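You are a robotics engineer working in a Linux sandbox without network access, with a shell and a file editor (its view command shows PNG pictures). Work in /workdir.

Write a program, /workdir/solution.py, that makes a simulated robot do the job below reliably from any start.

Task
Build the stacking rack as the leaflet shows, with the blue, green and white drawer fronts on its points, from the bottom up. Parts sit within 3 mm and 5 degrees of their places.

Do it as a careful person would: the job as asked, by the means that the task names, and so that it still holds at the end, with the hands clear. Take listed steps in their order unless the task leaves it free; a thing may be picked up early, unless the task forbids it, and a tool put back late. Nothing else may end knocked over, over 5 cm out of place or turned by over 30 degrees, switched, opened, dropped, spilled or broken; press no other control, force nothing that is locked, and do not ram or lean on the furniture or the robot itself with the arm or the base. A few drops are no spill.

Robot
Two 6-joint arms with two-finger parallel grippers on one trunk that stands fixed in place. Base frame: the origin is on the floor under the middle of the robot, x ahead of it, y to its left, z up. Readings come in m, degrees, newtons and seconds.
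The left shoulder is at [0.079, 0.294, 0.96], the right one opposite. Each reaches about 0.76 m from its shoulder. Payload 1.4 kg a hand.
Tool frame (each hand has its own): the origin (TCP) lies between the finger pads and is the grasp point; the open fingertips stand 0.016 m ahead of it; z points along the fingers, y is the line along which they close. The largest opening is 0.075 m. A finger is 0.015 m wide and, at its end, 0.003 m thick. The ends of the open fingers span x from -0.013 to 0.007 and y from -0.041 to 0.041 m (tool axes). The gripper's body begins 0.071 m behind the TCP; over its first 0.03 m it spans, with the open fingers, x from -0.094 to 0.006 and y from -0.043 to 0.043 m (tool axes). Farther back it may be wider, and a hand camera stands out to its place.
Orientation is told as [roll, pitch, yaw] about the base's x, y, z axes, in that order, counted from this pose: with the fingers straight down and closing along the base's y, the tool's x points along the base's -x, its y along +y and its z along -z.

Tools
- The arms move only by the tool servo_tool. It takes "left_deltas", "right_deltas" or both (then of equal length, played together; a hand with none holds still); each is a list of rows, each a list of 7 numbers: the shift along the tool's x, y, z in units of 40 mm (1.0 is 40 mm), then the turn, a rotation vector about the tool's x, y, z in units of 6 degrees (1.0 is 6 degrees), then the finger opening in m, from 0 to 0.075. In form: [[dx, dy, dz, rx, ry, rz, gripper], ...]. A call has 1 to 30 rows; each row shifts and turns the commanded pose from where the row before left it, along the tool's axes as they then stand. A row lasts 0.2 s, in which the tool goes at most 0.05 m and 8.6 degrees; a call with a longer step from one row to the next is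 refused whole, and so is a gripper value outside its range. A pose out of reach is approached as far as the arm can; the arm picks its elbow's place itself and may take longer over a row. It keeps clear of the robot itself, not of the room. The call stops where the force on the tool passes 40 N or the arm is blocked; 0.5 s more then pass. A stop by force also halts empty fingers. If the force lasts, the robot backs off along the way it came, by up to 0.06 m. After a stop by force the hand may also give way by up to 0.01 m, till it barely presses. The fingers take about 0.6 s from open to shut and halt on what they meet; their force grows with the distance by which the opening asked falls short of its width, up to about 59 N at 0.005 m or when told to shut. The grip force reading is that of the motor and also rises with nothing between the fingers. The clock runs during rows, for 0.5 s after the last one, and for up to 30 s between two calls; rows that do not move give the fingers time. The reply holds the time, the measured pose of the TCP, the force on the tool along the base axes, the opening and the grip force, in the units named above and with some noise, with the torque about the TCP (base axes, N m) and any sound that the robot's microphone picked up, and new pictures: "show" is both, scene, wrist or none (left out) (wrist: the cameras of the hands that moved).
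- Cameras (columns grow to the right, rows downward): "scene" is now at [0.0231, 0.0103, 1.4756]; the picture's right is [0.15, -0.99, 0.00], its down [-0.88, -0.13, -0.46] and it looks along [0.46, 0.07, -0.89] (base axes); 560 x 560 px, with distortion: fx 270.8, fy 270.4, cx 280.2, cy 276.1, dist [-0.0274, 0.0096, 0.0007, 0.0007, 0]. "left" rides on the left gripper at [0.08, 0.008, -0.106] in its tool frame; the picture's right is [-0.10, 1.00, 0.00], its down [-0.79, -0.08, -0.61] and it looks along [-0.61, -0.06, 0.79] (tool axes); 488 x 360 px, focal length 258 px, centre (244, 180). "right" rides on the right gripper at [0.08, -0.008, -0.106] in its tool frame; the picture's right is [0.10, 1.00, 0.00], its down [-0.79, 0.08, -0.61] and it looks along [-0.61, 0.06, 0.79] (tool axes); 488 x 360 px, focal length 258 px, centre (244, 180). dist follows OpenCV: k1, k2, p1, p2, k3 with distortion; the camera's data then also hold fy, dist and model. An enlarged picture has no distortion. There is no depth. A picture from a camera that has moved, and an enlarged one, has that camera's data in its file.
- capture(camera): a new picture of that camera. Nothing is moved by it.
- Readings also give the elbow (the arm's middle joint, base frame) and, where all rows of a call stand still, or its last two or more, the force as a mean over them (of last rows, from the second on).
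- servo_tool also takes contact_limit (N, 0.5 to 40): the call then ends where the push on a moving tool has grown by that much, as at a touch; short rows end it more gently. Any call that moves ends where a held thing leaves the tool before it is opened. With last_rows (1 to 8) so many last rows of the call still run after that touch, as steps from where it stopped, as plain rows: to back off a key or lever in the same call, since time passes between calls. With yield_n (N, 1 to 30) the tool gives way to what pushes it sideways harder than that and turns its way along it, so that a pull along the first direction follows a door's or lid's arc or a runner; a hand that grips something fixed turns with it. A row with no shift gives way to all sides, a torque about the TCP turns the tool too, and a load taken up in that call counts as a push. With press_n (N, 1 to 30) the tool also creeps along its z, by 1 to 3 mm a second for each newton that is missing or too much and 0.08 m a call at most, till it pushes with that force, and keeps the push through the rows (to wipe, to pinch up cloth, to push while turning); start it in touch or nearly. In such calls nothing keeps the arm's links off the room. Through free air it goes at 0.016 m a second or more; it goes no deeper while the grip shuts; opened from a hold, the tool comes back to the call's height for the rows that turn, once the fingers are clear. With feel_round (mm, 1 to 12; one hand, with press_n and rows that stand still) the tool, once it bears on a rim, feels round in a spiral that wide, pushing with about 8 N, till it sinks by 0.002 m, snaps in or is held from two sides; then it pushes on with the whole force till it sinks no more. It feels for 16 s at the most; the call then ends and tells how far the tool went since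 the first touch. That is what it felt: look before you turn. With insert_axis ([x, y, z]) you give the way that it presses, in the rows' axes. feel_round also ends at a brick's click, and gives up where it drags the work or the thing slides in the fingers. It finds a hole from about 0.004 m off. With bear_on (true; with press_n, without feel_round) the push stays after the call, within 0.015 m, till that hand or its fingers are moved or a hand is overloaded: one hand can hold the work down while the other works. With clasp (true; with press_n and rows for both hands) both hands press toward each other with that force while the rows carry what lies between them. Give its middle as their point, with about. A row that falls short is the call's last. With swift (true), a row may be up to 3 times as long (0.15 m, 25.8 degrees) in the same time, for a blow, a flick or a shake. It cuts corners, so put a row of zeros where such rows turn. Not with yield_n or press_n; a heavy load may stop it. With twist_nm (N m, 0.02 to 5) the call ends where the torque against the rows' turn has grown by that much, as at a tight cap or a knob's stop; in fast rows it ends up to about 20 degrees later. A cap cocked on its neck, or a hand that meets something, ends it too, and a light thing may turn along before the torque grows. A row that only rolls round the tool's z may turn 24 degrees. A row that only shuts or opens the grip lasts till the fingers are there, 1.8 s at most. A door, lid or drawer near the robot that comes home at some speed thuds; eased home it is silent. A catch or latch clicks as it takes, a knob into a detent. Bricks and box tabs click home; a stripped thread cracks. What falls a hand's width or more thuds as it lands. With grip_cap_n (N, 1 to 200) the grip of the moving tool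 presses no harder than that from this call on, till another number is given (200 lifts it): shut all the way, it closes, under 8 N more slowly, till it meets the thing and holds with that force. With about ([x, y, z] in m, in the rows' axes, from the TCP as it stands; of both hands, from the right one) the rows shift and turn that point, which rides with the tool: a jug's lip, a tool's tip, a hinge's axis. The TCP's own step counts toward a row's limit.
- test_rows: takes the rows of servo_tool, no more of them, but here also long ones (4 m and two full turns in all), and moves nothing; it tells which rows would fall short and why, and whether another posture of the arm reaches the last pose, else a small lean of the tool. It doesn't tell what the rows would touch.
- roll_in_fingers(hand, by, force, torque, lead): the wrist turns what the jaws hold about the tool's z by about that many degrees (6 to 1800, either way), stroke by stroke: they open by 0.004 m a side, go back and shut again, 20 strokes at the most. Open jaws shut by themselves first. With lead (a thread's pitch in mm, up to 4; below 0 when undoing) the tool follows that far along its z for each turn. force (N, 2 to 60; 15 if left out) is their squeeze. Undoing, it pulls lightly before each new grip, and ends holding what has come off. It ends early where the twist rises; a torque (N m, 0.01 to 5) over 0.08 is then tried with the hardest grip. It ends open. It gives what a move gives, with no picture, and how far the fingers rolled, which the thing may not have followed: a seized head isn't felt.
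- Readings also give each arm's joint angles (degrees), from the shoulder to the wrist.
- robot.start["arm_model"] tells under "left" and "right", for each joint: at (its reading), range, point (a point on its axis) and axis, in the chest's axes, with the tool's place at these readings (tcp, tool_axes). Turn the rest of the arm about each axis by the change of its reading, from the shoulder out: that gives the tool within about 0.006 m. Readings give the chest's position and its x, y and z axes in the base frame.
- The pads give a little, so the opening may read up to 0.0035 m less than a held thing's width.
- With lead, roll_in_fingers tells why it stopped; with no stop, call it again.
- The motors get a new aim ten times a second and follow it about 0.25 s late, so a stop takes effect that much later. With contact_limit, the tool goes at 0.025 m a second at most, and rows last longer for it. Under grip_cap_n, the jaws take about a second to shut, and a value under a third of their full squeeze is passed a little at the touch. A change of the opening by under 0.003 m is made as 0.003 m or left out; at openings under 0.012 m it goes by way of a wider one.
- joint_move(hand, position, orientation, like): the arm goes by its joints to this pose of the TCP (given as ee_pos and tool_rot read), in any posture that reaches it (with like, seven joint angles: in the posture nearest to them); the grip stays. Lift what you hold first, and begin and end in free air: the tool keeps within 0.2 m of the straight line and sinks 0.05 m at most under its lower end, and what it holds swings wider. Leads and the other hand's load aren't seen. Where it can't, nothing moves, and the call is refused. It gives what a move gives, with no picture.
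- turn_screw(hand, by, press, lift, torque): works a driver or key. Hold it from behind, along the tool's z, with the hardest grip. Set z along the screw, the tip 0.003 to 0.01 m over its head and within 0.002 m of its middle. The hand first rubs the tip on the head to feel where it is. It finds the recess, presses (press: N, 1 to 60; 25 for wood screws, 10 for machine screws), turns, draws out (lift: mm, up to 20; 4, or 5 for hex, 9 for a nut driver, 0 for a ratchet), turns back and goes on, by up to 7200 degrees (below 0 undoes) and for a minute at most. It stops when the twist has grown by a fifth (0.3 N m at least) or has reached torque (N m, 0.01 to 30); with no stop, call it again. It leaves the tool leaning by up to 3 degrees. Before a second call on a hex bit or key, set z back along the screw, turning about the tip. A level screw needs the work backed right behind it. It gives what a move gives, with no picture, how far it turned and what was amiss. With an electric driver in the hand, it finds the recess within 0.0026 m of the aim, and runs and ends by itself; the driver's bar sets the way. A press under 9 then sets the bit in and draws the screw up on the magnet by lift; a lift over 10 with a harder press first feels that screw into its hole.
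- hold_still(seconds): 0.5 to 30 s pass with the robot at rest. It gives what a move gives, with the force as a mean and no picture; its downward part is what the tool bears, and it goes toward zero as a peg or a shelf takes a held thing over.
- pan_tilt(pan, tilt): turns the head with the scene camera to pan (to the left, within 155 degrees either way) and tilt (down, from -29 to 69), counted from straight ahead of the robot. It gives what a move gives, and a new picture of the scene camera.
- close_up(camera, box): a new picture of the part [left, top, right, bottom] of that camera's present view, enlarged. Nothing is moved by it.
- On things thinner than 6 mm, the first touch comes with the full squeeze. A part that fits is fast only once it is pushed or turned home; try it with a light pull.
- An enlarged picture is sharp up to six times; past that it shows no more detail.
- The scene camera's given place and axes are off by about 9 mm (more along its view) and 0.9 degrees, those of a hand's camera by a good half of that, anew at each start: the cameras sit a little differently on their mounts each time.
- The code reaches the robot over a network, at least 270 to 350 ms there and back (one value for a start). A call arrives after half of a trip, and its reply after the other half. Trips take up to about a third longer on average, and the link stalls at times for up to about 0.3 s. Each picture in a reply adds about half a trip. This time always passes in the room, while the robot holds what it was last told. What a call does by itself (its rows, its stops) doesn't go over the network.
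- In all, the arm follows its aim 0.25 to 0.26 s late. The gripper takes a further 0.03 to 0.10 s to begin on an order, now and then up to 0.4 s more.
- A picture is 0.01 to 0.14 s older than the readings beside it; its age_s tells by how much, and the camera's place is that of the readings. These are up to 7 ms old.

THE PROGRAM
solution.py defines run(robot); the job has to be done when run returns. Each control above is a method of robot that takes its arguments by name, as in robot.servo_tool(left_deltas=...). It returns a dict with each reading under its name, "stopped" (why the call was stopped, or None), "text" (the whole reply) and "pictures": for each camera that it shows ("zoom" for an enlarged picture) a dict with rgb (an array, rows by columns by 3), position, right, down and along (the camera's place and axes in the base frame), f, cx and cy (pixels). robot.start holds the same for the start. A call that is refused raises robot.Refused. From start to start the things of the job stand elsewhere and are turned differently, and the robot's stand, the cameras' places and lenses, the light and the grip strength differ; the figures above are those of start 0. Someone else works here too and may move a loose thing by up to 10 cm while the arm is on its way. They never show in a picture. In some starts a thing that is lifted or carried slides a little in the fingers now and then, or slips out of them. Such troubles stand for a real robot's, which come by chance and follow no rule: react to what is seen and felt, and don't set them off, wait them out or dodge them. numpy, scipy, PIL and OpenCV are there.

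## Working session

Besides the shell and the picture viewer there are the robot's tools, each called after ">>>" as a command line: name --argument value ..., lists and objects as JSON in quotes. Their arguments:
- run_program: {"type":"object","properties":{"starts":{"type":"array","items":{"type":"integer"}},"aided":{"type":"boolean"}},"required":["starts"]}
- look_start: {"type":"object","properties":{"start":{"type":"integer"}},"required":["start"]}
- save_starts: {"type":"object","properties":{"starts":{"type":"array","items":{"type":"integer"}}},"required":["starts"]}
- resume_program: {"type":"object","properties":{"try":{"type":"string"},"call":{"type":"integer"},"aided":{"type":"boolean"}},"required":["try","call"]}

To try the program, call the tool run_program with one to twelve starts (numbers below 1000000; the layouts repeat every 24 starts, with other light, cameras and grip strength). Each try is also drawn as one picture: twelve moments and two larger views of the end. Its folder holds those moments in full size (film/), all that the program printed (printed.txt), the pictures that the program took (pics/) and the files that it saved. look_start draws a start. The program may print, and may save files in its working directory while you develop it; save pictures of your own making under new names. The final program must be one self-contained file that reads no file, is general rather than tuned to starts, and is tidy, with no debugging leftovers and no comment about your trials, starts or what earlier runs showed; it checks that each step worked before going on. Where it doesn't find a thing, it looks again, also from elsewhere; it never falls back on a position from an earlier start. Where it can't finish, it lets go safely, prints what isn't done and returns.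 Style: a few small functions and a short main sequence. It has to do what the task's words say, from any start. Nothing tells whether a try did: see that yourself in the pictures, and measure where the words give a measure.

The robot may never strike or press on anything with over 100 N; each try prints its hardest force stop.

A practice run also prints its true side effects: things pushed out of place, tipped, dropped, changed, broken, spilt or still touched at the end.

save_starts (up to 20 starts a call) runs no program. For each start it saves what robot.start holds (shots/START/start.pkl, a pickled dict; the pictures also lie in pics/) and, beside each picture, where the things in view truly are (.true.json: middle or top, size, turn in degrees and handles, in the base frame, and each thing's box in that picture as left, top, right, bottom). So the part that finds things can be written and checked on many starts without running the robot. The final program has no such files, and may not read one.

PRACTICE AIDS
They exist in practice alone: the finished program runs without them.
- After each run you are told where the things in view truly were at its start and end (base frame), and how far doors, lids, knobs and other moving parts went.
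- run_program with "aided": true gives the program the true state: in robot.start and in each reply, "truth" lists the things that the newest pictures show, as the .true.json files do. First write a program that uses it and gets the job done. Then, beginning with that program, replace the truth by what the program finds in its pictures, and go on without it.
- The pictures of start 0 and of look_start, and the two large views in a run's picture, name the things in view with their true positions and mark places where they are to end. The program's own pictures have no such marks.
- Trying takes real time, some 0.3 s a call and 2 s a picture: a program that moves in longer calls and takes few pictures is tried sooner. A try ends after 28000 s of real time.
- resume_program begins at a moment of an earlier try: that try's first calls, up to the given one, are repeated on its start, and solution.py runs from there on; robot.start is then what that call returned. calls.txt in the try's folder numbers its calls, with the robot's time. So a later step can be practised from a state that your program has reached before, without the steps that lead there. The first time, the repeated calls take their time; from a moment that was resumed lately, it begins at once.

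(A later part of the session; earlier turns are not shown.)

```bash
cd /workdir; cp -r src src_033; ls; wc -l src/*.py; cat src/i_hands.py
```

```text
dev
lay
pics
runs
shots
solution.py
src
src_017
src_019
src_021
src_023
src_027
src_028
src_029
src_033
start0
v
   141 src/a_geometry.py
   101 src/b_shapes.py
   149 src/c_filter.py
   126 src/d_vision.py
   143 src/e_world.py
   263 src/f_survey.py
   243 src/g_arm.py
   269 src/h_plan.py
   269 src/i_hands.py
   486 src/j_job.py
  2190 total


# ---------------------------------------------------------------- taking and putting

NUDGED = spread(6, 6, 0.2, 0.1, 0.1, 4)
SLID = spread(6, 1.5, 6, 2, 7, 3)
RESTING = spread(1.5, 1.5, 0.1, 0.05, 0.05, 1.5)
UNSURE = spread(1, 1, 3, 1.5, 1.5, 0.7)
RAISED = spread(0.5, 0.5, 6, 2, 2, 0.3)
PINNED = spread(0.35, 0.35, 0.2, 0.15, 0.15, 0.2)
DRAGGED = spread(12, 12, 0.1, 0.05, 0.05, 8)

# Ahead, aside and up: where to aim try by try, and the strokes that rub a tie over its pins.
FEELERS = np.array([[0, 0, 0], [0, 0, 0], [2.5, 0, 0], [0, 2, 0], [0, -2, 0], [-2.5, 0, 0]]) * MM
RUBS = np.array([[0, 0, 0], [4.5, 0, -1.5], [-5, 0, -3], [2, 0, -3]]) * MM
SPIRAL = turn(2, np.arange(21) * 45 * DEG)[:, :3, 0] * np.linspace(6.5, 0, 21)[:, None] * MM
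BEARING, THREADED = 19 * MM, 24.5 * MM  # over its seat: the aim at which a rail bears lightly, and where the pins are in


def approach(arm, tool, height, opening=None):
    """Travels to a place well above the tool pose, and takes a picture there."""
    arm.travel(arm.nearest(shift(z=height) @ tool), opening)
    return arm.picture()


def withdraw(arm, height):
    """Goes straight up, and takes a picture there."""
    arm.rise(height)
    return arm.picture()


def check_place(arm, reply, part, doubt=NUDGED, anyhow=False):
    """Looks at a part that is not held, and at everything else in sight. With anyhow, it may lie on any face."""
    share = arm.look(reply, {part: part.doubt(doubt)}).get(part, 0)
    if anyhow and lies_otherwise(arm.world, arm.view(reply), part, share, arm.fingers()):
        raise Trouble(f'the {part.name} lies otherwise than it seemed')
    if share < 0.5:
        part.misses += 2
        arm.world.vacant += [part.pose()] * part.slides()
        raise Trouble(f'the {part.name} is not where it was expected')


def check_hold(arm, reply, target=None):
    """Looks at the held part, which may have slid, and at what it is to go onto. The table takes it unseen."""
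    part, world = arm.held, arm.world
    world.belief.loosen(part, part.carry(spread(0.4, 0.1, 0.4, 0.1, 0.3, 0.15), arm.pose()))
    shares = arm.look(reply, {part: part.carry(SLID, arm.pose())})
    if arm.width < 3 * MM or (shares.get(part, 1) < 0.45 and target is not world.table):
        raise Trouble(f'the {part.name} has slipped')
    below = [share for other, share in shares.items() if target in (other, other.parent)]
    if isinstance(target, Part) and below and np.mean(below) < 0.5:
        target.misses += 2
        raise Trouble(f'the {target.name} is not where it was expected')
    if target is world.base and shares.get(world.plate(), 1) < 0.45:
        raise Trouble(f'the {world.plate().name} has been shifted')


def reach_for(hold, part, opening, tolerance=1.8 * MM):
    """Brings the fingers down to the hold's entry pose on the part."""
    def entry():
        return part.pose() @ hold.entry

    def miss():
        way = (arm.pose() - entry())[:3, 3]
        return norm(np.cross(way, up)), way @ up

    arm, up = hold.arm, -entry()[:3, 2] if hold.grips.rests else Z
    check_place(arm, approach(arm, entry(), 0.07, opening), part, LEANING if part.parent.parent else NUDGED, anyhow=True)
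    for learning in (1.0, 0.6, 0.5, 0.5):
        check_place(arm, arm.hover(shift(*0.022 * up) @ entry(), learning), part)
        if miss()[0] < tolerance and abs(miss()[1] - 0.022) < 3 * MM:
            break
    if miss()[0] > GAPE / 2:
        raise Trouble(f'the fingers cannot be brought to the {part.name}')
    arm.plumb(entry(), 0.022, 0, 6 * MM, up=up)
    if miss()[1] > 1.5 * MM:
        arm.plumb(entry(), 0, -min(miss()[1], 5 * MM), 0.01, up=up)


def clasp(hold, part):
    """Shuts the fingers on the part. Gives its pose in the tool's axes."""
    arm = hold.arm
    reach_for(hold, part, hold.span + GAPE)
    sits = invert(arm.pose()) @ part.pose() @ hold.entry @ invert(hold.pose)
    sits[1, 3] = invert(hold.pose)[1, 3]
    arm.grip(0.0)
    if not hold.width - 5 * MM < arm.width < hold.width + 3 * MM:
        arm.grip(hold.span + GAPE)
        raise Trouble(f'the fingers missed the {part.name}')
    return sits


def take(hold, part):
    """Grips the part, lifts it, and checks how it sits in the fingers."""
    arm, sits = hold.arm, clasp(hold, part)
    part.attach(arm, arm.pose() @ sits, spread(2, 0.7, 2, 1, 1.5, 1.5), arm.pose())
    arm.held, arm.grips = part, hold.grips
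    check_hold(arm, withdraw(arm, 0.015 if arm.world.covered(part) else 0.04))


def misfit(part, seat):
    """How far the part's ends are from the seat: sideways, and in height."""
    misses = part.ends(part.pose()) - part.ends(seat)
    return norm(misses[:, :2]).max(), misses[:, 2].max()


def best_turn(arm, seat, descent):
    """Of the held part's equal poses at the seat, the one that suits the arm best."""
    part, world = arm.held, arm.world
    turns = GRIPS[part.kind].turns
    tools = shift(z=descent.drop) @ seat @ turns @ invert(part.local)
    q = arm.joints(tools)
    room = np.minimum(arm.room(q), arm.room(arm.joints(shift(z=descent.above - descent.drop) @ tools)) + 2 * DEG)
    costs = np.where(room > -2 * DEG, np.exp(-np.maximum(room, -2 * DEG) / (4 * DEG)) * 2, np.inf)
    gaps = world.clearance(arm.balls(q, arm.width + descent.gape), Solids(other.planned() for other in world.known(part)))
    costs += np.where(gaps.min(1) > -2.5 * MM, np.exp(-np.maximum(gaps, 0) / (6 * MM)).mean(1) * 30, np.inf)
    costs[((seat @ turns)[..., 0] @ part.pose()[:, 0] < 0) & world.covered(part)] = np.inf
    if not np.isfinite(costs.min()):
        raise Trouble(f'the {part.name} cannot be brought to its place as it is held')
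    return turns[costs.argmin()]


def line_up(arm, frame, seat, descent):
    """Holds the part right above the seat, by sight."""
    for learning in (1.0, 0.6, 0.5, 0.4, 0.4, 0.4):
        goal = frame.pose() @ seat @ invert(arm.held.local)
        check_hold(arm, arm.hover(shift(z=descent.above) @ goal, learning), frame)
        aside, height = misfit(arm.held, frame.pose() @ seat)
        if aside < descent.tolerance and abs(height - descent.above) < 3 * MM:
            return
    if aside > descent.tolerance + 4 * MM:
        raise Trouble(f'the {arm.held.name} cannot be lined up')


def thread(arm, frame, goal, seat):
    """Lets a rail bear lightly on its pins, and circles it there till they are in its holes. Tells whether they are."""
    def threaded():
        return misfit(arm.held, frame.pose() @ seat)[1] < THREADED

    check_hold(arm, arm.plumb(goal, DESCENTS['rail'].above, BEARING, 3 * MM, show=True), frame)
    centre = BEARING * Z
    for _ in range(4):
        if threaded():
            return True
        centre -= 0.6 * (arm.held.pose() - frame.pose() @ seat)[:3, 3] * (X + Y) + 1.5 * MM * Z
        check_hold(arm, arm.drive(arm.joints(shift(*(centre + SPIRAL).T) @ goal), show=True), frame)
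    return threaded()


def sink(arm, frame, aim, seat, descent):
    """Goes down to the aim, and tells whether the part has arrived.

    A tie that comes to rest on top of its pins is rubbed over them till they slip into its holes.
    """
    def arrived():
        aside, height = misfit(arm.held, frame.pose() @ seat)
        return aside < descent.slack and height < descent.limit

    goal, start, end = frame.pose() @ aim @ invert(arm.held.local), descent.above, descent.drop - descent.push
    if descent is DESCENTS['rail']:
        if not thread(arm, frame, goal, seat):
            return False
        start = BEARING
    check_hold(arm, arm.plumb(goal, start, end, 3 * MM, show=True), frame)
    strokes = RUBS @ arm.level_axes().T + end * Z
    for a, b in zip(strokes, strokes[1:]):
        if descent.drop and not arrived():
            check_hold(arm, arm.drive(arm.joints(shift(*np.linspace(a, b, 6)[1:].T) @ goal), show=True), frame)
    return arrived()


def put(arm, frame, seat, descent):
    """Lowers the held part onto a seat that is given in the frame's axes. Gives the seat as it was met.

    Before each try a rail or tie is held off to the outside, where the camera can see the pins.
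    """
    part = arm.held
    seat = seat @ best_turn(arm, frame.pose() @ seat, descent)
    outside = shift(*0.025 * unit(seat[:3, 3] * (X + Y)) * (descent.pinned and part.kind != 'post'))
    for feeler in FEELERS * descent.pinned:
        check_hold(arm, approach(arm, frame.pose() @ outside @ seat @ invert(part.local), descent.sight), frame)
        aim = shift(*arm.level_axes() @ feeler @ frame.pose()[:3, :3]) @ seat
        line_up(arm, frame, aim, descent)
        if sink(arm, frame, aim, seat, descent):
            return seat
        check_hold(arm, withdraw(arm, descent.above - misfit(part, frame.pose() @ seat)[1] + 0.01), frame)
        arm.world.belief.loosen(frame, spread(1, 1, 0, 0, 0, 0.5) * isinstance(frame, Part))
    raise Trouble(f'the {part.name} does not go home')


def release(arm, frame, seat, descent):
    """Opens the fingers, draws them up, and looks for the part at the seat. One that had fallen is sought anew."""
    part = arm.held
    cov, doubt = (RAISED, 4 * UNSURE) if descent.pinned else (RESTING, 4 * RESTING)
    arm.grip(arm.width + max(descent.gape + 2 * MM, 3.5 * MM))
    arm.held = None
    part.attach(frame, frame.pose() @ seat, cov, upright(frame.pose() @ seat))
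    if arm.grips.rests:
        part.found = False
        arm.rise(0.028, -arm.pose()[:3, 2])
        arm.rise(0.04)
    else:
        check_place(arm, withdraw(arm, 0.055), part, doubt)


def set_down(arm, spot):
    """Puts the held part on the table."""
    table, descent = arm.world.table, DESCENTS['table']
    arm.held.laid = True
    release(arm, table, put(arm, table, invert(table.pose()) @ spot, descent), descent)


def let_go(arm):
    """Lowers the held part onto whatever is under it, and opens the fingers."""
    part = arm.held
    points = apply(shift(z=-np.arange(0, 0.4, 4 * MM)) @ part.pose(), part.shape.edges[:, :3])
    gaps = np.minimum(points[..., 2] - arm.world.table.pose()[2, 3], arm.world.solids(part).distance(points, 0.07))
    depths = np.arange((gaps.min(1) < 0).argmax() + 1) * 4 * MM
    with contextlib.suppress(Trouble):
        arm.drive(arm.nearest(shift(z=-depths) @ arm.pose()))
    arm.grip(arm.width + GAPE)
    part.attach(arm.world.base, part.pose(), LEANING / 4, upright(part.pose()))
    arm.held = None
    arm.rise(0.055)


def press(hold, part, seat):
    """Pushes a part that hangs on its pins down to the seat, with shut fingers."""
    arm = hold.arm
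    reach_for(hold, part, 0.0)
    arm.plumb(part.pose() @ hold.entry, 0, -misfit(part, seat)[1] - 12 * MM, 4 * MM)
    part.attach(part.parent, seat, RAISED, seat)
    arm.rise(0.01)
    check_place(arm, withdraw(arm, 0.055), part, 4 * UNSURE)


def drag(hold, part, poses):
    """Slides the part over the table. The joints give under the load, so the aim leads by as much."""
    arm, table = hold.arm, hold.arm.world.table
    tools = poses @ invert(poses[0]) @ part.pose()
    sits = clasp(hold, part)
    way = arm.joints(tools @ invert(sits))
    count = 1 + int(norm((poses[-1] - poses[0])[:3, 3]) / 0.05)
    path = np.concatenate([way[:1], *(np.linspace(a, b, count + 1)[1:] for a, b in zip(way, way[1:])), way[[-1, -1]]])
    try:
        for a, b in zip(path, path[1:]):
            arm.drive(np.linspace(a, b, 3)[1:])
            arm.lag *= 0.93
            arm.learn(arm.pose(b), 0.7, (0.06, 8 * DEG))
    finally:
        arm.lag = np.zeros(6)
        arm.drive([arm.q])
        pose = arm.world.levelled(arm.pose() @ sits)
        part.attach(table, pose, DRAGGED, pose)
        arm.grip(hold.span + 2 * GAPE)
    arm.rise(0.1)
    part.misses = 2


def pull(arm, rail, point, heading, way):
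    """Hooks the held tie over one of the rail's points, and pulls the rail along the way."""
    table = arm.world.table
    hook = put(arm, rail, invert(rail.pose()) @ hook_pose(rail.pose(), point, heading), DESCENTS['hook'])
    tool = shift(z=-2.5 * MM) @ rail.pose() @ hook @ invert(arm.held.local)
    end = trail(rail.pose(), point, way, 0.16)[-1]
    arm.drive(arm.joints(shift(*np.outer(way, np.linspace(0, 1, 2 + int(norm(way) / (6 * MM))))) @ tool))
    rail.attach(table, end, spread(4, 4, 0.1, 0.05, 0.05, 15), upright(end @ shift(*point)))
    rail.misses = 2
    arm.rise(0.055)
```

```bash
cd /workdir; cat src/j_job.py
```

```text
# ---------------------------------------------------------------- the job

# Postures for learning an arm's errors: turn aside, distance, height, pitch, side tilt, roll.
SIGHTS = [(0, 0.30, 0.24, 0, 0, 0), (-20, 0.38, 0.19, 10, 15, 45), (20, 0.38, 0.19, 10, -15, -45),
          (0, 0.48, 0.17, 25, 0, 0), (0, 0.28, 0.15, 20, 0, 0)]
SURE = 0.7          # the share of a part's edges that has to match for it to be surely in its place
HANDY = 1.2         # the cost of the hardest seat, up to which the base stands well


class Job:
    """Decides what to do next. Each move's method does one thing, and gives True once nothing is left to do."""

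    def __init__(self, robot):
        self.robot, self.world, self.head = robot, World(), None
        self.arms = [Arm(robot, self.world, side) for side in ('left', 'right')]
        self.base, self.site = self.world.base, None
        self.groups = leaflet()
        self.steps = list(dict.fromkeys(step for group in self.groups for step in group))
        self.random, self.failed, self.failures, self.sought = np.random.default_rng(0), False, 0, 0

    # Looking

    def park(self, *but):
        for arm in self.arms:
            if arm not in but and np.abs(arm.q - arm.home).max() > 8 * DEG:
                arm.travel(arm.home)

    def head_view(self):
        self.park()
        picture = mosaic(self.robot, 'scene', (0, 185, 370), (90, 275), 190, 190)
        self.head = self.head or Frame(self.world.belief, None, camera_pose(picture), spread(9, 9, 15, 1, 1, 1))
        return View(picture, self.head)

    def proof(self):
        """The weight of evidence that a find needs; after failures, less will do."""
        return 12 - 3 * self.failures

    def survey(self, latest=()):
        """Checks the loose and the latest fitted parts with the head, and seeks those that are not in their places."""
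        world, view = self.world, self.head_view()
        doubts = {part: part.doubt(4 * UNSURE) for part in world.loose() if part.parent is self.base}
        doubts.update({part: part.doubt(RAISED) for part in latest if not part.slides()})
        shares = world.observe(view, doubts=doubts, limit=2)
        if shares.get(self.base, 1) < SURE:
            detect_rack(world, view)
            shares = world.observe(view, doubts=doubts, limit=2)
        shares.update({part: 0 for part in world.loose() if world.mirage(part.pose())})
        unsure = [part for part in (*world.loose(), *latest) if shares.get(part, 1) < SURE]
        for part in unsure:
            part.found = False
        detect(world, view, self.proof(), rivals=shares)
        for part in unsure:
            part.found = part.found or shares[part] > 0.4
            part.step = part.step if part.found else None
        for part in world.parts:
            part.misses = 0
        if len(world.missing()) > self.sought:
            self.seek()
        self.sought = len(world.missing())

    def sight(self, arm, ahead, distance, height, pitch, tilt=0, roll=0):
        """Takes the hand to a place over the table, and takes a picture there."""
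        pose = (shift(*arm.linkage.hub[:2], self.world.table.pose()[2, 3] + height) @ turn(2, ahead)
                @ shift(distance) @ turn(1, np.pi - pitch * DEG) @ turn(0, tilt * DEG) @ turn(2, roll * DEG))
        self.park(arm)
        return approach(arm, pose, 0)

    def prepare(self):
        """Maps the table, and looks at the parts from several postures, which tells the arms' and cameras' errors."""
        world = self.world
        self.robot.pan_tilt(pan=12, tilt=57)
        view = self.head_view()
        take_stock(world, view, [name for name in LOOKS if name != 'post'])
        if not world.known():
            raise Trouble('no parts are to be seen')
        for _ in range(3):
            map_table(world, view)
            take_stock(world, view, LOOKS)
        for arm in self.arms[::-1]:
            places = np.array([part.pose()[:2, 3] for part in world.known()]) - arm.linkage.hub[:2]
            ahead = bearing((places / norm(places)[:, None] ** 4).sum(0))
            for aside, *posture in SIGHTS:
                with contextlib.suppress(Trouble):
                    arm.look(self.sight(arm, ahead + aside * DEG, *posture), limit=0.7)
        if world.missing():
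            self.seek()
            map_table(world, self.head_view())
        return True

    def seek(self):
        """Looks for the missing parts from elsewhere, with the hands' cameras."""
        postures = (0.36, 0.29, -15, 0), (0.46, 0.3, 10, 110), (0.36, 0.29, 15, 0)
        for arm, ahead, (distance, height, pitch, roll) in itertools.product(self.arms, (35, 0, -35), postures):
            if self.world.missing():
                aside, roll = self.random.uniform(-1, 1, 2) * (12, roll)
                with contextlib.suppress(Trouble):
                    self.sight(arm, (ahead + aside) * DEG, distance, height, pitch, roll=roll)
                    view = View(mosaic(self.robot, arm.side, (0, 240), (0, 130), 248, 183), arm.camera)
                    self.world.observe(view, arm.fingers(), limit=0.7)
                    detect(self.world, view, self.proof(), arm.fingers())

    # Weighing the choices

    def scene(self, part, keep=()):
        """Everything but the part; loose parts can be put aside unless they are to be kept."""
        movable = self.world.loose(part, *keep)
        return Scene(self.world, [other.planned() for other in self.world.known(part, *movable)], movable)

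    def rack_pose(self):
        return self.base.pose() if self.site is None else self.site

    def rack(self, last):
        """The rack as it will stand when that step's turn has come."""
        earlier = self.steps[:self.steps.index(last)]
        return [(self.base.shape, self.rack_pose()), *((SHAPES[step.kind], self.rack_pose() @ step.seat) for step in earlier)]

    def last_step(self, part):
        return [step for step in self.steps if step.name == part.name][-1]

    def picks(self, part, scene, grips=None):
        """The costs of taking the part; after failures they are shuffled a little, so that other ways get tried."""
        costs = grip_costs(self.arms, grips or grips_for(part), part.pose(), scene, taking=True)
        return costs + 0.6 * min(self.failures, 4) * self.random.random(costs.shape)

    def seat_costs(self, step, scene):
        grips, descent = GRIPS[step.kind], step.descent
        return grip_costs(self.arms, grips, shift(z=descent.drop) @ self.rack_pose() @ step.seat, scene,
                          useful=[np.where(grips.blind, np.inf, 0)] * 2, rise=descent.rise, gape=descent.gape)

    def next_use(self, step):
        """How a part for the step will be taken up: the grips, their costs at the seat, and the rack by then."""
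        seats = self.seat_costs(step, Scene(self.world, self.rack(step)))
        return GRIPS[step.kind], np.minimum(seats.min(1, keepdims=True), ASIDE + 2), self.rack(step)

    def find_spot(self, part, grips, picks, avoid=NO_BALLS, use=None):
        """The best place on the table for the part: the cost of getting it there and onward, the pose, the hold."""
        next_grips, next_costs, rack = use or self.next_use(self.last_step(part))
        others = [other.placed() for other in self.world.known(part)]
        now, later = Scene(self.world, others), Scene(self.world, others + rack)

        def onward(spot, scene):
            if spot[2, 2] < 0.5:
                return grip_costs(self.arms, FALLEN[part.kind], spot, scene, taking=True) + RELAY
            return grip_costs(self.arms, next_grips, spot, scene, taking=True) + next_costs

        def costs(spot, tilt, now=None, later=None):
            there = picks + grip_costs(self.arms, grips, spot @ tilt, now, useful=picks.min(1)).min(-2, keepdims=True)
            return there + onward(spot, later).min() if np.isfinite(there.min()) else there

        best = np.inf, None, None
        for let, rest in grips.rests or [(np.eye(4), np.eye(4))]:
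            tilt, (spots, gaps) = invert(rest) @ let, free_spots(self.world, part.shape, rest, later.fixed, avoid, self.random)
            risks = 3 * np.exp(-gaps / 0.015) + 2 * np.exp(-self.world.inland[cells(spots[:, :3, 3])] / 0.04)
            rough = risks + [costs(spot, tilt).min() for spot in spots]
            for i in np.argsort(rough)[:60]:
                if rough[i] < best[0] - 0.4:
                    hold = Hold(self.arms, grips, costs(spots[i], tilt, now, later) + risks[i])
                    best = min(best, (hold.cost, spots[i] @ tilt, hold), key=lambda option: option[0])
        return best

    def ways_to_pull(self, rail, scene):
        """Ways in which the rail can be pulled toward an arm: cost, arm, point, way, and the ground that it sweeps."""
        for arm, point in itertools.product(self.arms, np.outer(POINTS, X[:2]) * MM):
            out = (rail.pose() @ shift(*point))[:2, 3] - arm.linkage.hub[:2]
            for aside, length in itertools.product(range(-90, 91, 30), (0.05, 0.1, 0.16)) if norm(out) < 0.85 else ():
                way = -length * turn(2, bearing(out) + aside * DEG)[:3, 0]
                poses = np.array([trail(rail.pose(), point, way, slowness)[2::2] for slowness in (0.11, 0.3)])
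                swept = ground(rail.shape, poses.reshape(-1, 4, 4), 10 * MM)
                cost = scene.ground_cost(swept) + 5 * length + abs(aside) / 90
                if np.isfinite(cost):
                    cost += np.mean([min(grip_costs(self.arms, GRIPS['rail'], pose, scene, True).min(), 3 * ASIDE)
                                     for pose in poses[:, -1]])
                    yield cost, arm, point, way, swept

    def plan_pull(self, rail, scene):
        """The best way to rake a rail into reach with a tie."""
        best = Pull(np.inf)
        if rail.kind != 'rail' or rail.tipped():
            return best
        ways = sorted(self.ways_to_pull(rail, scene), key=lambda option: option[0])
        for tie in (part for part in self.world.loose() if part.kind == 'tie'):
            around = self.scene(tie, [rail])
            picks, relay = self.picks(tie, around, RAKES), self.picks(tie, around).min() + RELAY
            rest = Scene(self.world, scene.placed, [part for part in scene.movable if part is not tie])
            for cost, arm, point, way, swept in ways:
                ahead = bearing((rail.pose() @ shift(*point))[:2, 3] - arm.linkage.hub[:2])
                for heading in ahead + np.array([0, -25, 25]) * DEG if cost + min(picks.min(), relay) < best.cost else ():
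                    ties = shift(*np.outer(way, np.linspace(0, 1, 5))) @ hook_pose(rail.pose(), point, heading)
                    held = place_balls(ties, tie.shape.ground + [0, 0, 0, 3 * MM]).reshape(-1, 4)
                    hooks = grip_costs(self.arms, RAKES, ties, rest)[:, :, :1].max(0)
                    hooks[1 - self.arms.index(arm)] = np.inf
                    hold = Hold(self.arms, RAKES, hooks + np.minimum(picks, relay) + cost + rest.ground_cost(held))
                    if hold.cost < best.cost:
                        use = None if (hooks + picks).min() <= hooks.min() + relay else (RAKES, hooks, [])
                        space = np.r_[swept, held, hold.space(ties @ hold.turn)]
                        best = Pull(hold.cost, rail, point, heading, way, tie, hold, space, use)
        return best

    def plan_site(self):
        """The best way to pull the base by a pin to where its seats are in easy reach: cost, path, hold, space."""
        start, scene, grips = self.base.pose(), self.scene(self.base), GRIPS['base']
        ways = np.outer(np.geomspace(0.03, 0.3, 10), turn(2, np.arange(0, 360, 15) * DEG)[:, :3, 0]).reshape(-1, 3)
        picks, best = self.picks(self.base, scene), (np.inf,)
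        for pin in np.array(PINS) * MM:
            at_pin = np.where(norm((grips.turns[:, None] @ grips.poses)[..., :2, 3] - pin) < MM, picks, np.inf)
            paths = trail(start, pin, ways, 0.22)
            costs = np.array([scene.ground_cost(ground(self.base.shape, path[1:], 14 * MM)) for path in paths]) / 2
            free = np.isfinite(costs)
            sites = self.site_costs(paths[free, -2:]).max(1)
            costs[free] += 8 * norm(ways[free]) + 2 * sites + 2 * (sites > HANDY)
            for i in np.argsort(costs)[:30]:
                if costs[i] + at_pin.min() < best[0] - 0.2:
                    along = grip_costs(self.arms, grips, paths[i, 2::3], scene, useful=at_pin.min(1)).max(0)
                    hold = Hold(self.arms, grips, costs[i] + at_pin + along)
                    if hold.cost < best[0]:
                        space = np.r_[hold.space(paths[i]), ground(self.base.shape, paths[i, 1:], 14 * MM)]
                        best = hold.cost, paths[i], hold, space
        return best

    def site_costs(self, sites):
        """How awkward the hardest of the top seats is, for each pose of the base; failing all else, nearer is better."""
        worst = 0
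        for step in self.steps[-5:]:
            grips = GRIPS[step.kind]
            easy = np.where((grips.costs < 1.5) & ~grips.blind, 0, np.inf)
            costs = grip_costs(self.arms[:1], grips, sites @ step.seat, useful=[easy], rise=step.descent.above + 8 * MM)
            worst = np.maximum(worst, (costs + grips.costs).min((-3, -2, -1)))
        return np.minimum(worst, 15 * norm(sites[..., :2, 3] - self.arms[0].linkage.hub[:2]))

    # Moves

    def clear(self, scene, space, keep, avoid=NO_BALLS):
        """Puts aside one of the parts that stand in the space. Gives True if there was none."""
        blockers = scene.blockers(space)
        if blockers:
            part = min(blockers, key=lambda part: self.picks(part, self.scene(part, keep)).min())
            self.put_aside(part, keep, np.r_[avoid, space])
        return not blockers

    def put_aside(self, part, keep=(), avoid=NO_BALLS, use=None):
        scene = self.scene(part, keep)
        picks = self.picks(part, scene)
        if not np.isfinite(picks.min()):
            return self.free([part], keep, avoid)
        cost, spot, hold = self.find_spot(part, grips_for(part), picks, avoid, use)
        if not np.isfinite(cost):
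            raise Trouble(f'there is no room to put the {part.name} aside')
        if self.clear(scene, hold.entry_space(part.pose()), (*keep, part), avoid):
            self.park(hold.arm)
            take(hold, part)
            set_down(hold.arm, spot)

    def lay_down(self, arm, avoid=NO_BALLS):
        """Puts what the arm holds on the best free spot."""
        part = arm.held
        row = invert(part.local), np.eye(4)[None], arm.width, arm.width, 0.0, False
        picks = np.where([[[other is arm]] for other in self.arms], 0, np.inf)
        cost, spot, _ = self.find_spot(part, Grips(part.kind, len(arm.grips.turns), [row], arm.grips.rests), picks, avoid)
        if not np.isfinite(cost):
            raise Trouble(f'there is no room to put the {part.name} down')
        set_down(arm, spot)

    def free(self, parts, keep=(), avoid=NO_BALLS):
        """Works on one of some parts that cannot be gripped as they lie. On the rack, the front may have to give way."""
        plate, group = self.world.plate(), next(group for group in self.groups if not all(map(Step.done, group)))
        if plate.step in group and any(part.parent is self.base for part in parts):
            plate.step = None
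            return
        plan = min((self.plan_pull(part, self.scene(part, keep)) for part in parts), key=lambda plan: plan.cost)
        if not np.isfinite(plan.cost):
            raise Trouble(f'a {parts[0].name} is out of reach')
        self.rake(plan, (*keep, plan.rail), avoid)

    def rake(self, plan, keep, avoid):
        """Pulls a rail nearer with a tie for a hook, once the tie lies right and nothing is in the way."""
        arm, tie = plan.hold.arm, plan.tie
        if plan.use:
            return self.put_aside(tie, keep, np.r_[avoid, plan.space], plan.use)
        if self.clear(self.scene(tie, keep), np.r_[plan.space, plan.hold.entry_space(tie.pose())], (*keep, tie), avoid):
            self.park(arm)
            take(plan.hold, tie)
            pull(arm, plan.rail, plan.point, plan.heading, plan.way)
            self.lay_down(arm, np.r_[avoid, plan.space])

    def move_base(self):
        """Slides the base to where the arm reaches all of its seats."""
        self.site = None
        if not self.base.found:
            self.seek()
        if not self.base.found:
            raise Trouble('the base is not to be seen')
        if self.site_costs(self.base.pose()) < HANDY + 0.3:
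            return True
        plan = self.plan_site()
        if not np.isfinite(plan[0]):
            raise Trouble('the base cannot be brought into reach')
        _, path, hold, space = plan
        self.site = path[-1]
        if self.clear(self.scene(self.base), space, ()):
            self.park(hold.arm)
            drag(hold, self.base, path)

    def last_scene(self, part):
        return Scene(self.world, self.rack(self.last_step(part)))

    def hemmed(self, part):
        """Whether the rack will make the part hard to grip by the time of its last turn."""
        return grip_costs(self.arms, GRIPS[part.kind], part.pose(), self.last_scene(part), taking=True).min() > TIGHT

    def rescue(self):
        """Moves a part away that the growing rack would cut off."""
        for part in self.world.loose():
            if not part.laid and self.hemmed(part) and self.plan_pull(part, self.last_scene(part)).cost > 2 * ASIDE:
                return self.put_aside(part)
        return True

    def fit(self, group):
        """Works toward the group's next step: its front first, then the farthest."""
        left = [step for step in group if not step.done()]
        if not left:
            return self.inspect(group)
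        if any(step.kind == 'front' and step.done() and not self.sits(step) for step in group):
            self.inspect(group[:1])
            return False
        if any(self.settle(part, step) for step in left for part in self.world.loose() if part.name == step.name):
            return False
        far = {step: norm((self.base.pose() @ step.seat)[:2, 3] - self.arms[0].linkage.hub[:2]) for step in left}
        step = max(left, key=lambda step: (step.kind == 'front', far[step]))
        strays = [part for part in self.world.loose() if part.parent is self.base or part.tipped()]
        for part in strays:
            if part.name != step.name:
                return self.put_aside(part)
        stock = strays or [part for part in self.world.loose() if part.name == step.name]
        if not stock:
            self.seek()
            raise Trouble(f'a {step.name} was not to be seen')
        grips, options = GRIPS[step.kind], []
        for part in stock:
            scene = self.scene(part)
            picks, seats = self.picks(part, scene, grips), self.seat_costs(step, scene)
            if not np.isfinite(seats.min()):
                raise Trouble(f'the seat for a {step.name} is out of reach')
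            hold = Hold(self.arms, grips, picks + seats.min(1, keepdims=True))
            pick = (self.picks(part, scene) if part.tipped() else picks).min()
            cost = min(hold.cost, pick + RELAY) - 2 * self.hemmed(part)
            options.append((cost, part, scene, hold, Hold(self.arms, grips, hold.only(seats)), pick))
        cost, part, scene, hold, seated, pick = min(options, key=lambda option: option[0])
        if not np.isfinite(cost):
            return self.free(stock)
        if hold.cost > pick + RELAY:
            return self.put_aside(part, use=self.next_use(step))
        seat = shift(z=step.descent.drop) @ self.base.pose() @ step.seat
        space = np.r_[hold.entry_space(part.pose()), seated.space(seat, step.descent.gape), ground(part.shape, seat[None], 0)]
        if self.clear(scene, space, (part,)):
            self.park(hold.arm)
            take(hold, part)
            self.mount(hold.arm, step)

    def mount(self, arm, step):
        """Puts the held part on the rack."""
        part = arm.held
        descent = DESCENTS['covered'] if self.world.covered(part) else step.descent
        self.world.belief.loosen(self.base, spread(0.4, 0.4, 0, 0, 0, 0.15))
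        release(arm, self.base, put(arm, self.base, step.seat, descent), descent)
        step.tries, step.presses = step.tries + 1, 0
        if not self.accept(part, step):
            raise Trouble(f'the {part.name} does not sit right')
        self.failures = 0

    def nearest_seat(self, part, step):
        seats = self.base.pose() @ step.seat @ GRIPS[step.kind].turns
        return seats[norm((seats - part.pose())[:, :3, 0]).argmin()]

    def accept(self, part, step):
        """Counts the part as fitted if it sits right."""
        seat = self.nearest_seat(part, step)
        aside, height = misfit(part, seat)
        if aside < 5 * MM and -6 * MM < height < 2.5 * MM and not part.tipped():
            step.part, part.step = part, step
            if step.descent.pinned:
                part.attach(self.base, seat, PINNED, seat)
        return step.done()

    def settle(self, part, step):
        """Attends to a loose part on the step's pins, which may sit right after all or need a push. Gives True if so."""
        if not (step.descent.pinned and part.parent is self.base and not step.done()):
            return False
        if self.accept(part, step):
            return True
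        seat = self.nearest_seat(part, step)
        aside, height = misfit(part, seat)
        if part.kind == 'post' or step.presses > 1 or aside > 3 * MM or not 0 < height < step.descent.above - 8 * MM:
            return False
        hold = Hold(self.arms, PRESSES, self.picks(part, self.scene(part, self.world.parts), PRESSES))
        step.presses += 1
        if np.isfinite(hold.cost):
            self.park(hold.arm)
            press(hold, part, seat)
        return True

    def sits(self, step):
        """Whether the step's part is measured to be in its seat; the demand is eased with each try, and under rails."""
        if not step.done():
            return False
        eased = 0.3 * step.tries + self.world.covered(step.part)
        return step.offset() < (2 + step.tries if step.descent.pinned else min(1.5 + eased, 2.7)) * MM

    def inspect(self, group):
        """Measures the group's parts with the head. One that is off its seat counts as loose again."""
        for step in group:
            self.world.belief.loosen(step.part, RESTING * (step.kind == 'front'))
        self.survey([step.part for step in group])
        for step in group:
            if not self.sits(step):
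                step.part.step, step.tries = None, step.tries + step.descent.pinned
        return all(step.done() for step in group)

    def recover(self):
        """Frees the hands after a move that failed."""
        for arm in self.arms:
            if arm.held:
                arm.grip(0.0)
            if arm.held and arm.width < 5 * MM:
                arm.held.attach(self.world.table, arm.held.pose(), UNPLACED, np.eye(4))
                arm.held.found, arm.held = False, None
            if arm.held and self.world.covered(arm.held):
                let_go(arm)
            if np.abs(arm.q - arm.home).max() > 8 * DEG:
                arm.rise(0.04)
            if arm.held:
                self.lay_down(arm)

    def repeat(self, move, *arguments):
        """Makes the move until nothing is left for it to do; after a failure it frees the hands and looks again."""
        self.failures = 0
        for _ in range(40):
            try:
                if self.failed:
                    self.recover()
                if self.head and (self.failed or any(part.lost() for part in self.world.parts)):
                    self.survey()
                self.failed = False
                if move(*arguments):
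                    return
            except (Trouble, self.robot.Refused) as trouble:
                print(f'Trouble: {trouble}.')
                self.failed, self.failures = True, self.failures + 1
                if self.failures > 10:
                    break
        raise Trouble('the work makes no headway')

    def build(self):
        if not any(step.done() for step in self.steps):
            self.repeat(self.move_base)
        for group in self.groups:
            if not all(step.done() for step in group):
                if group is not self.groups[0]:
                    with contextlib.suppress(Trouble):
                        self.repeat(self.rescue)
                self.repeat(self.fit, group)

    def finish(self):
        """Frees the hands, draws them back, and tells what is not done."""
        if any(arm.held for arm in self.arms):
            with contextlib.suppress(Trouble, self.robot.Refused):
                self.recover()
        with contextlib.suppress(Trouble, self.robot.Refused):
            for arm in self.arms:
                if arm.held:
                    let_go(arm)
            self.park()
        left = [step.name for step in self.steps if not step.done()]
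        print('Not fitted: ' + ', '.join(left) + '.' if left else 'The rack is built.')


def run(robot):
    job = Job(robot)
    try:
        job.repeat(job.prepare)
        job.build()
    except Trouble as trouble:
        print(f'Giving up: {trouble}.')
    finally:
        job.finish()
```

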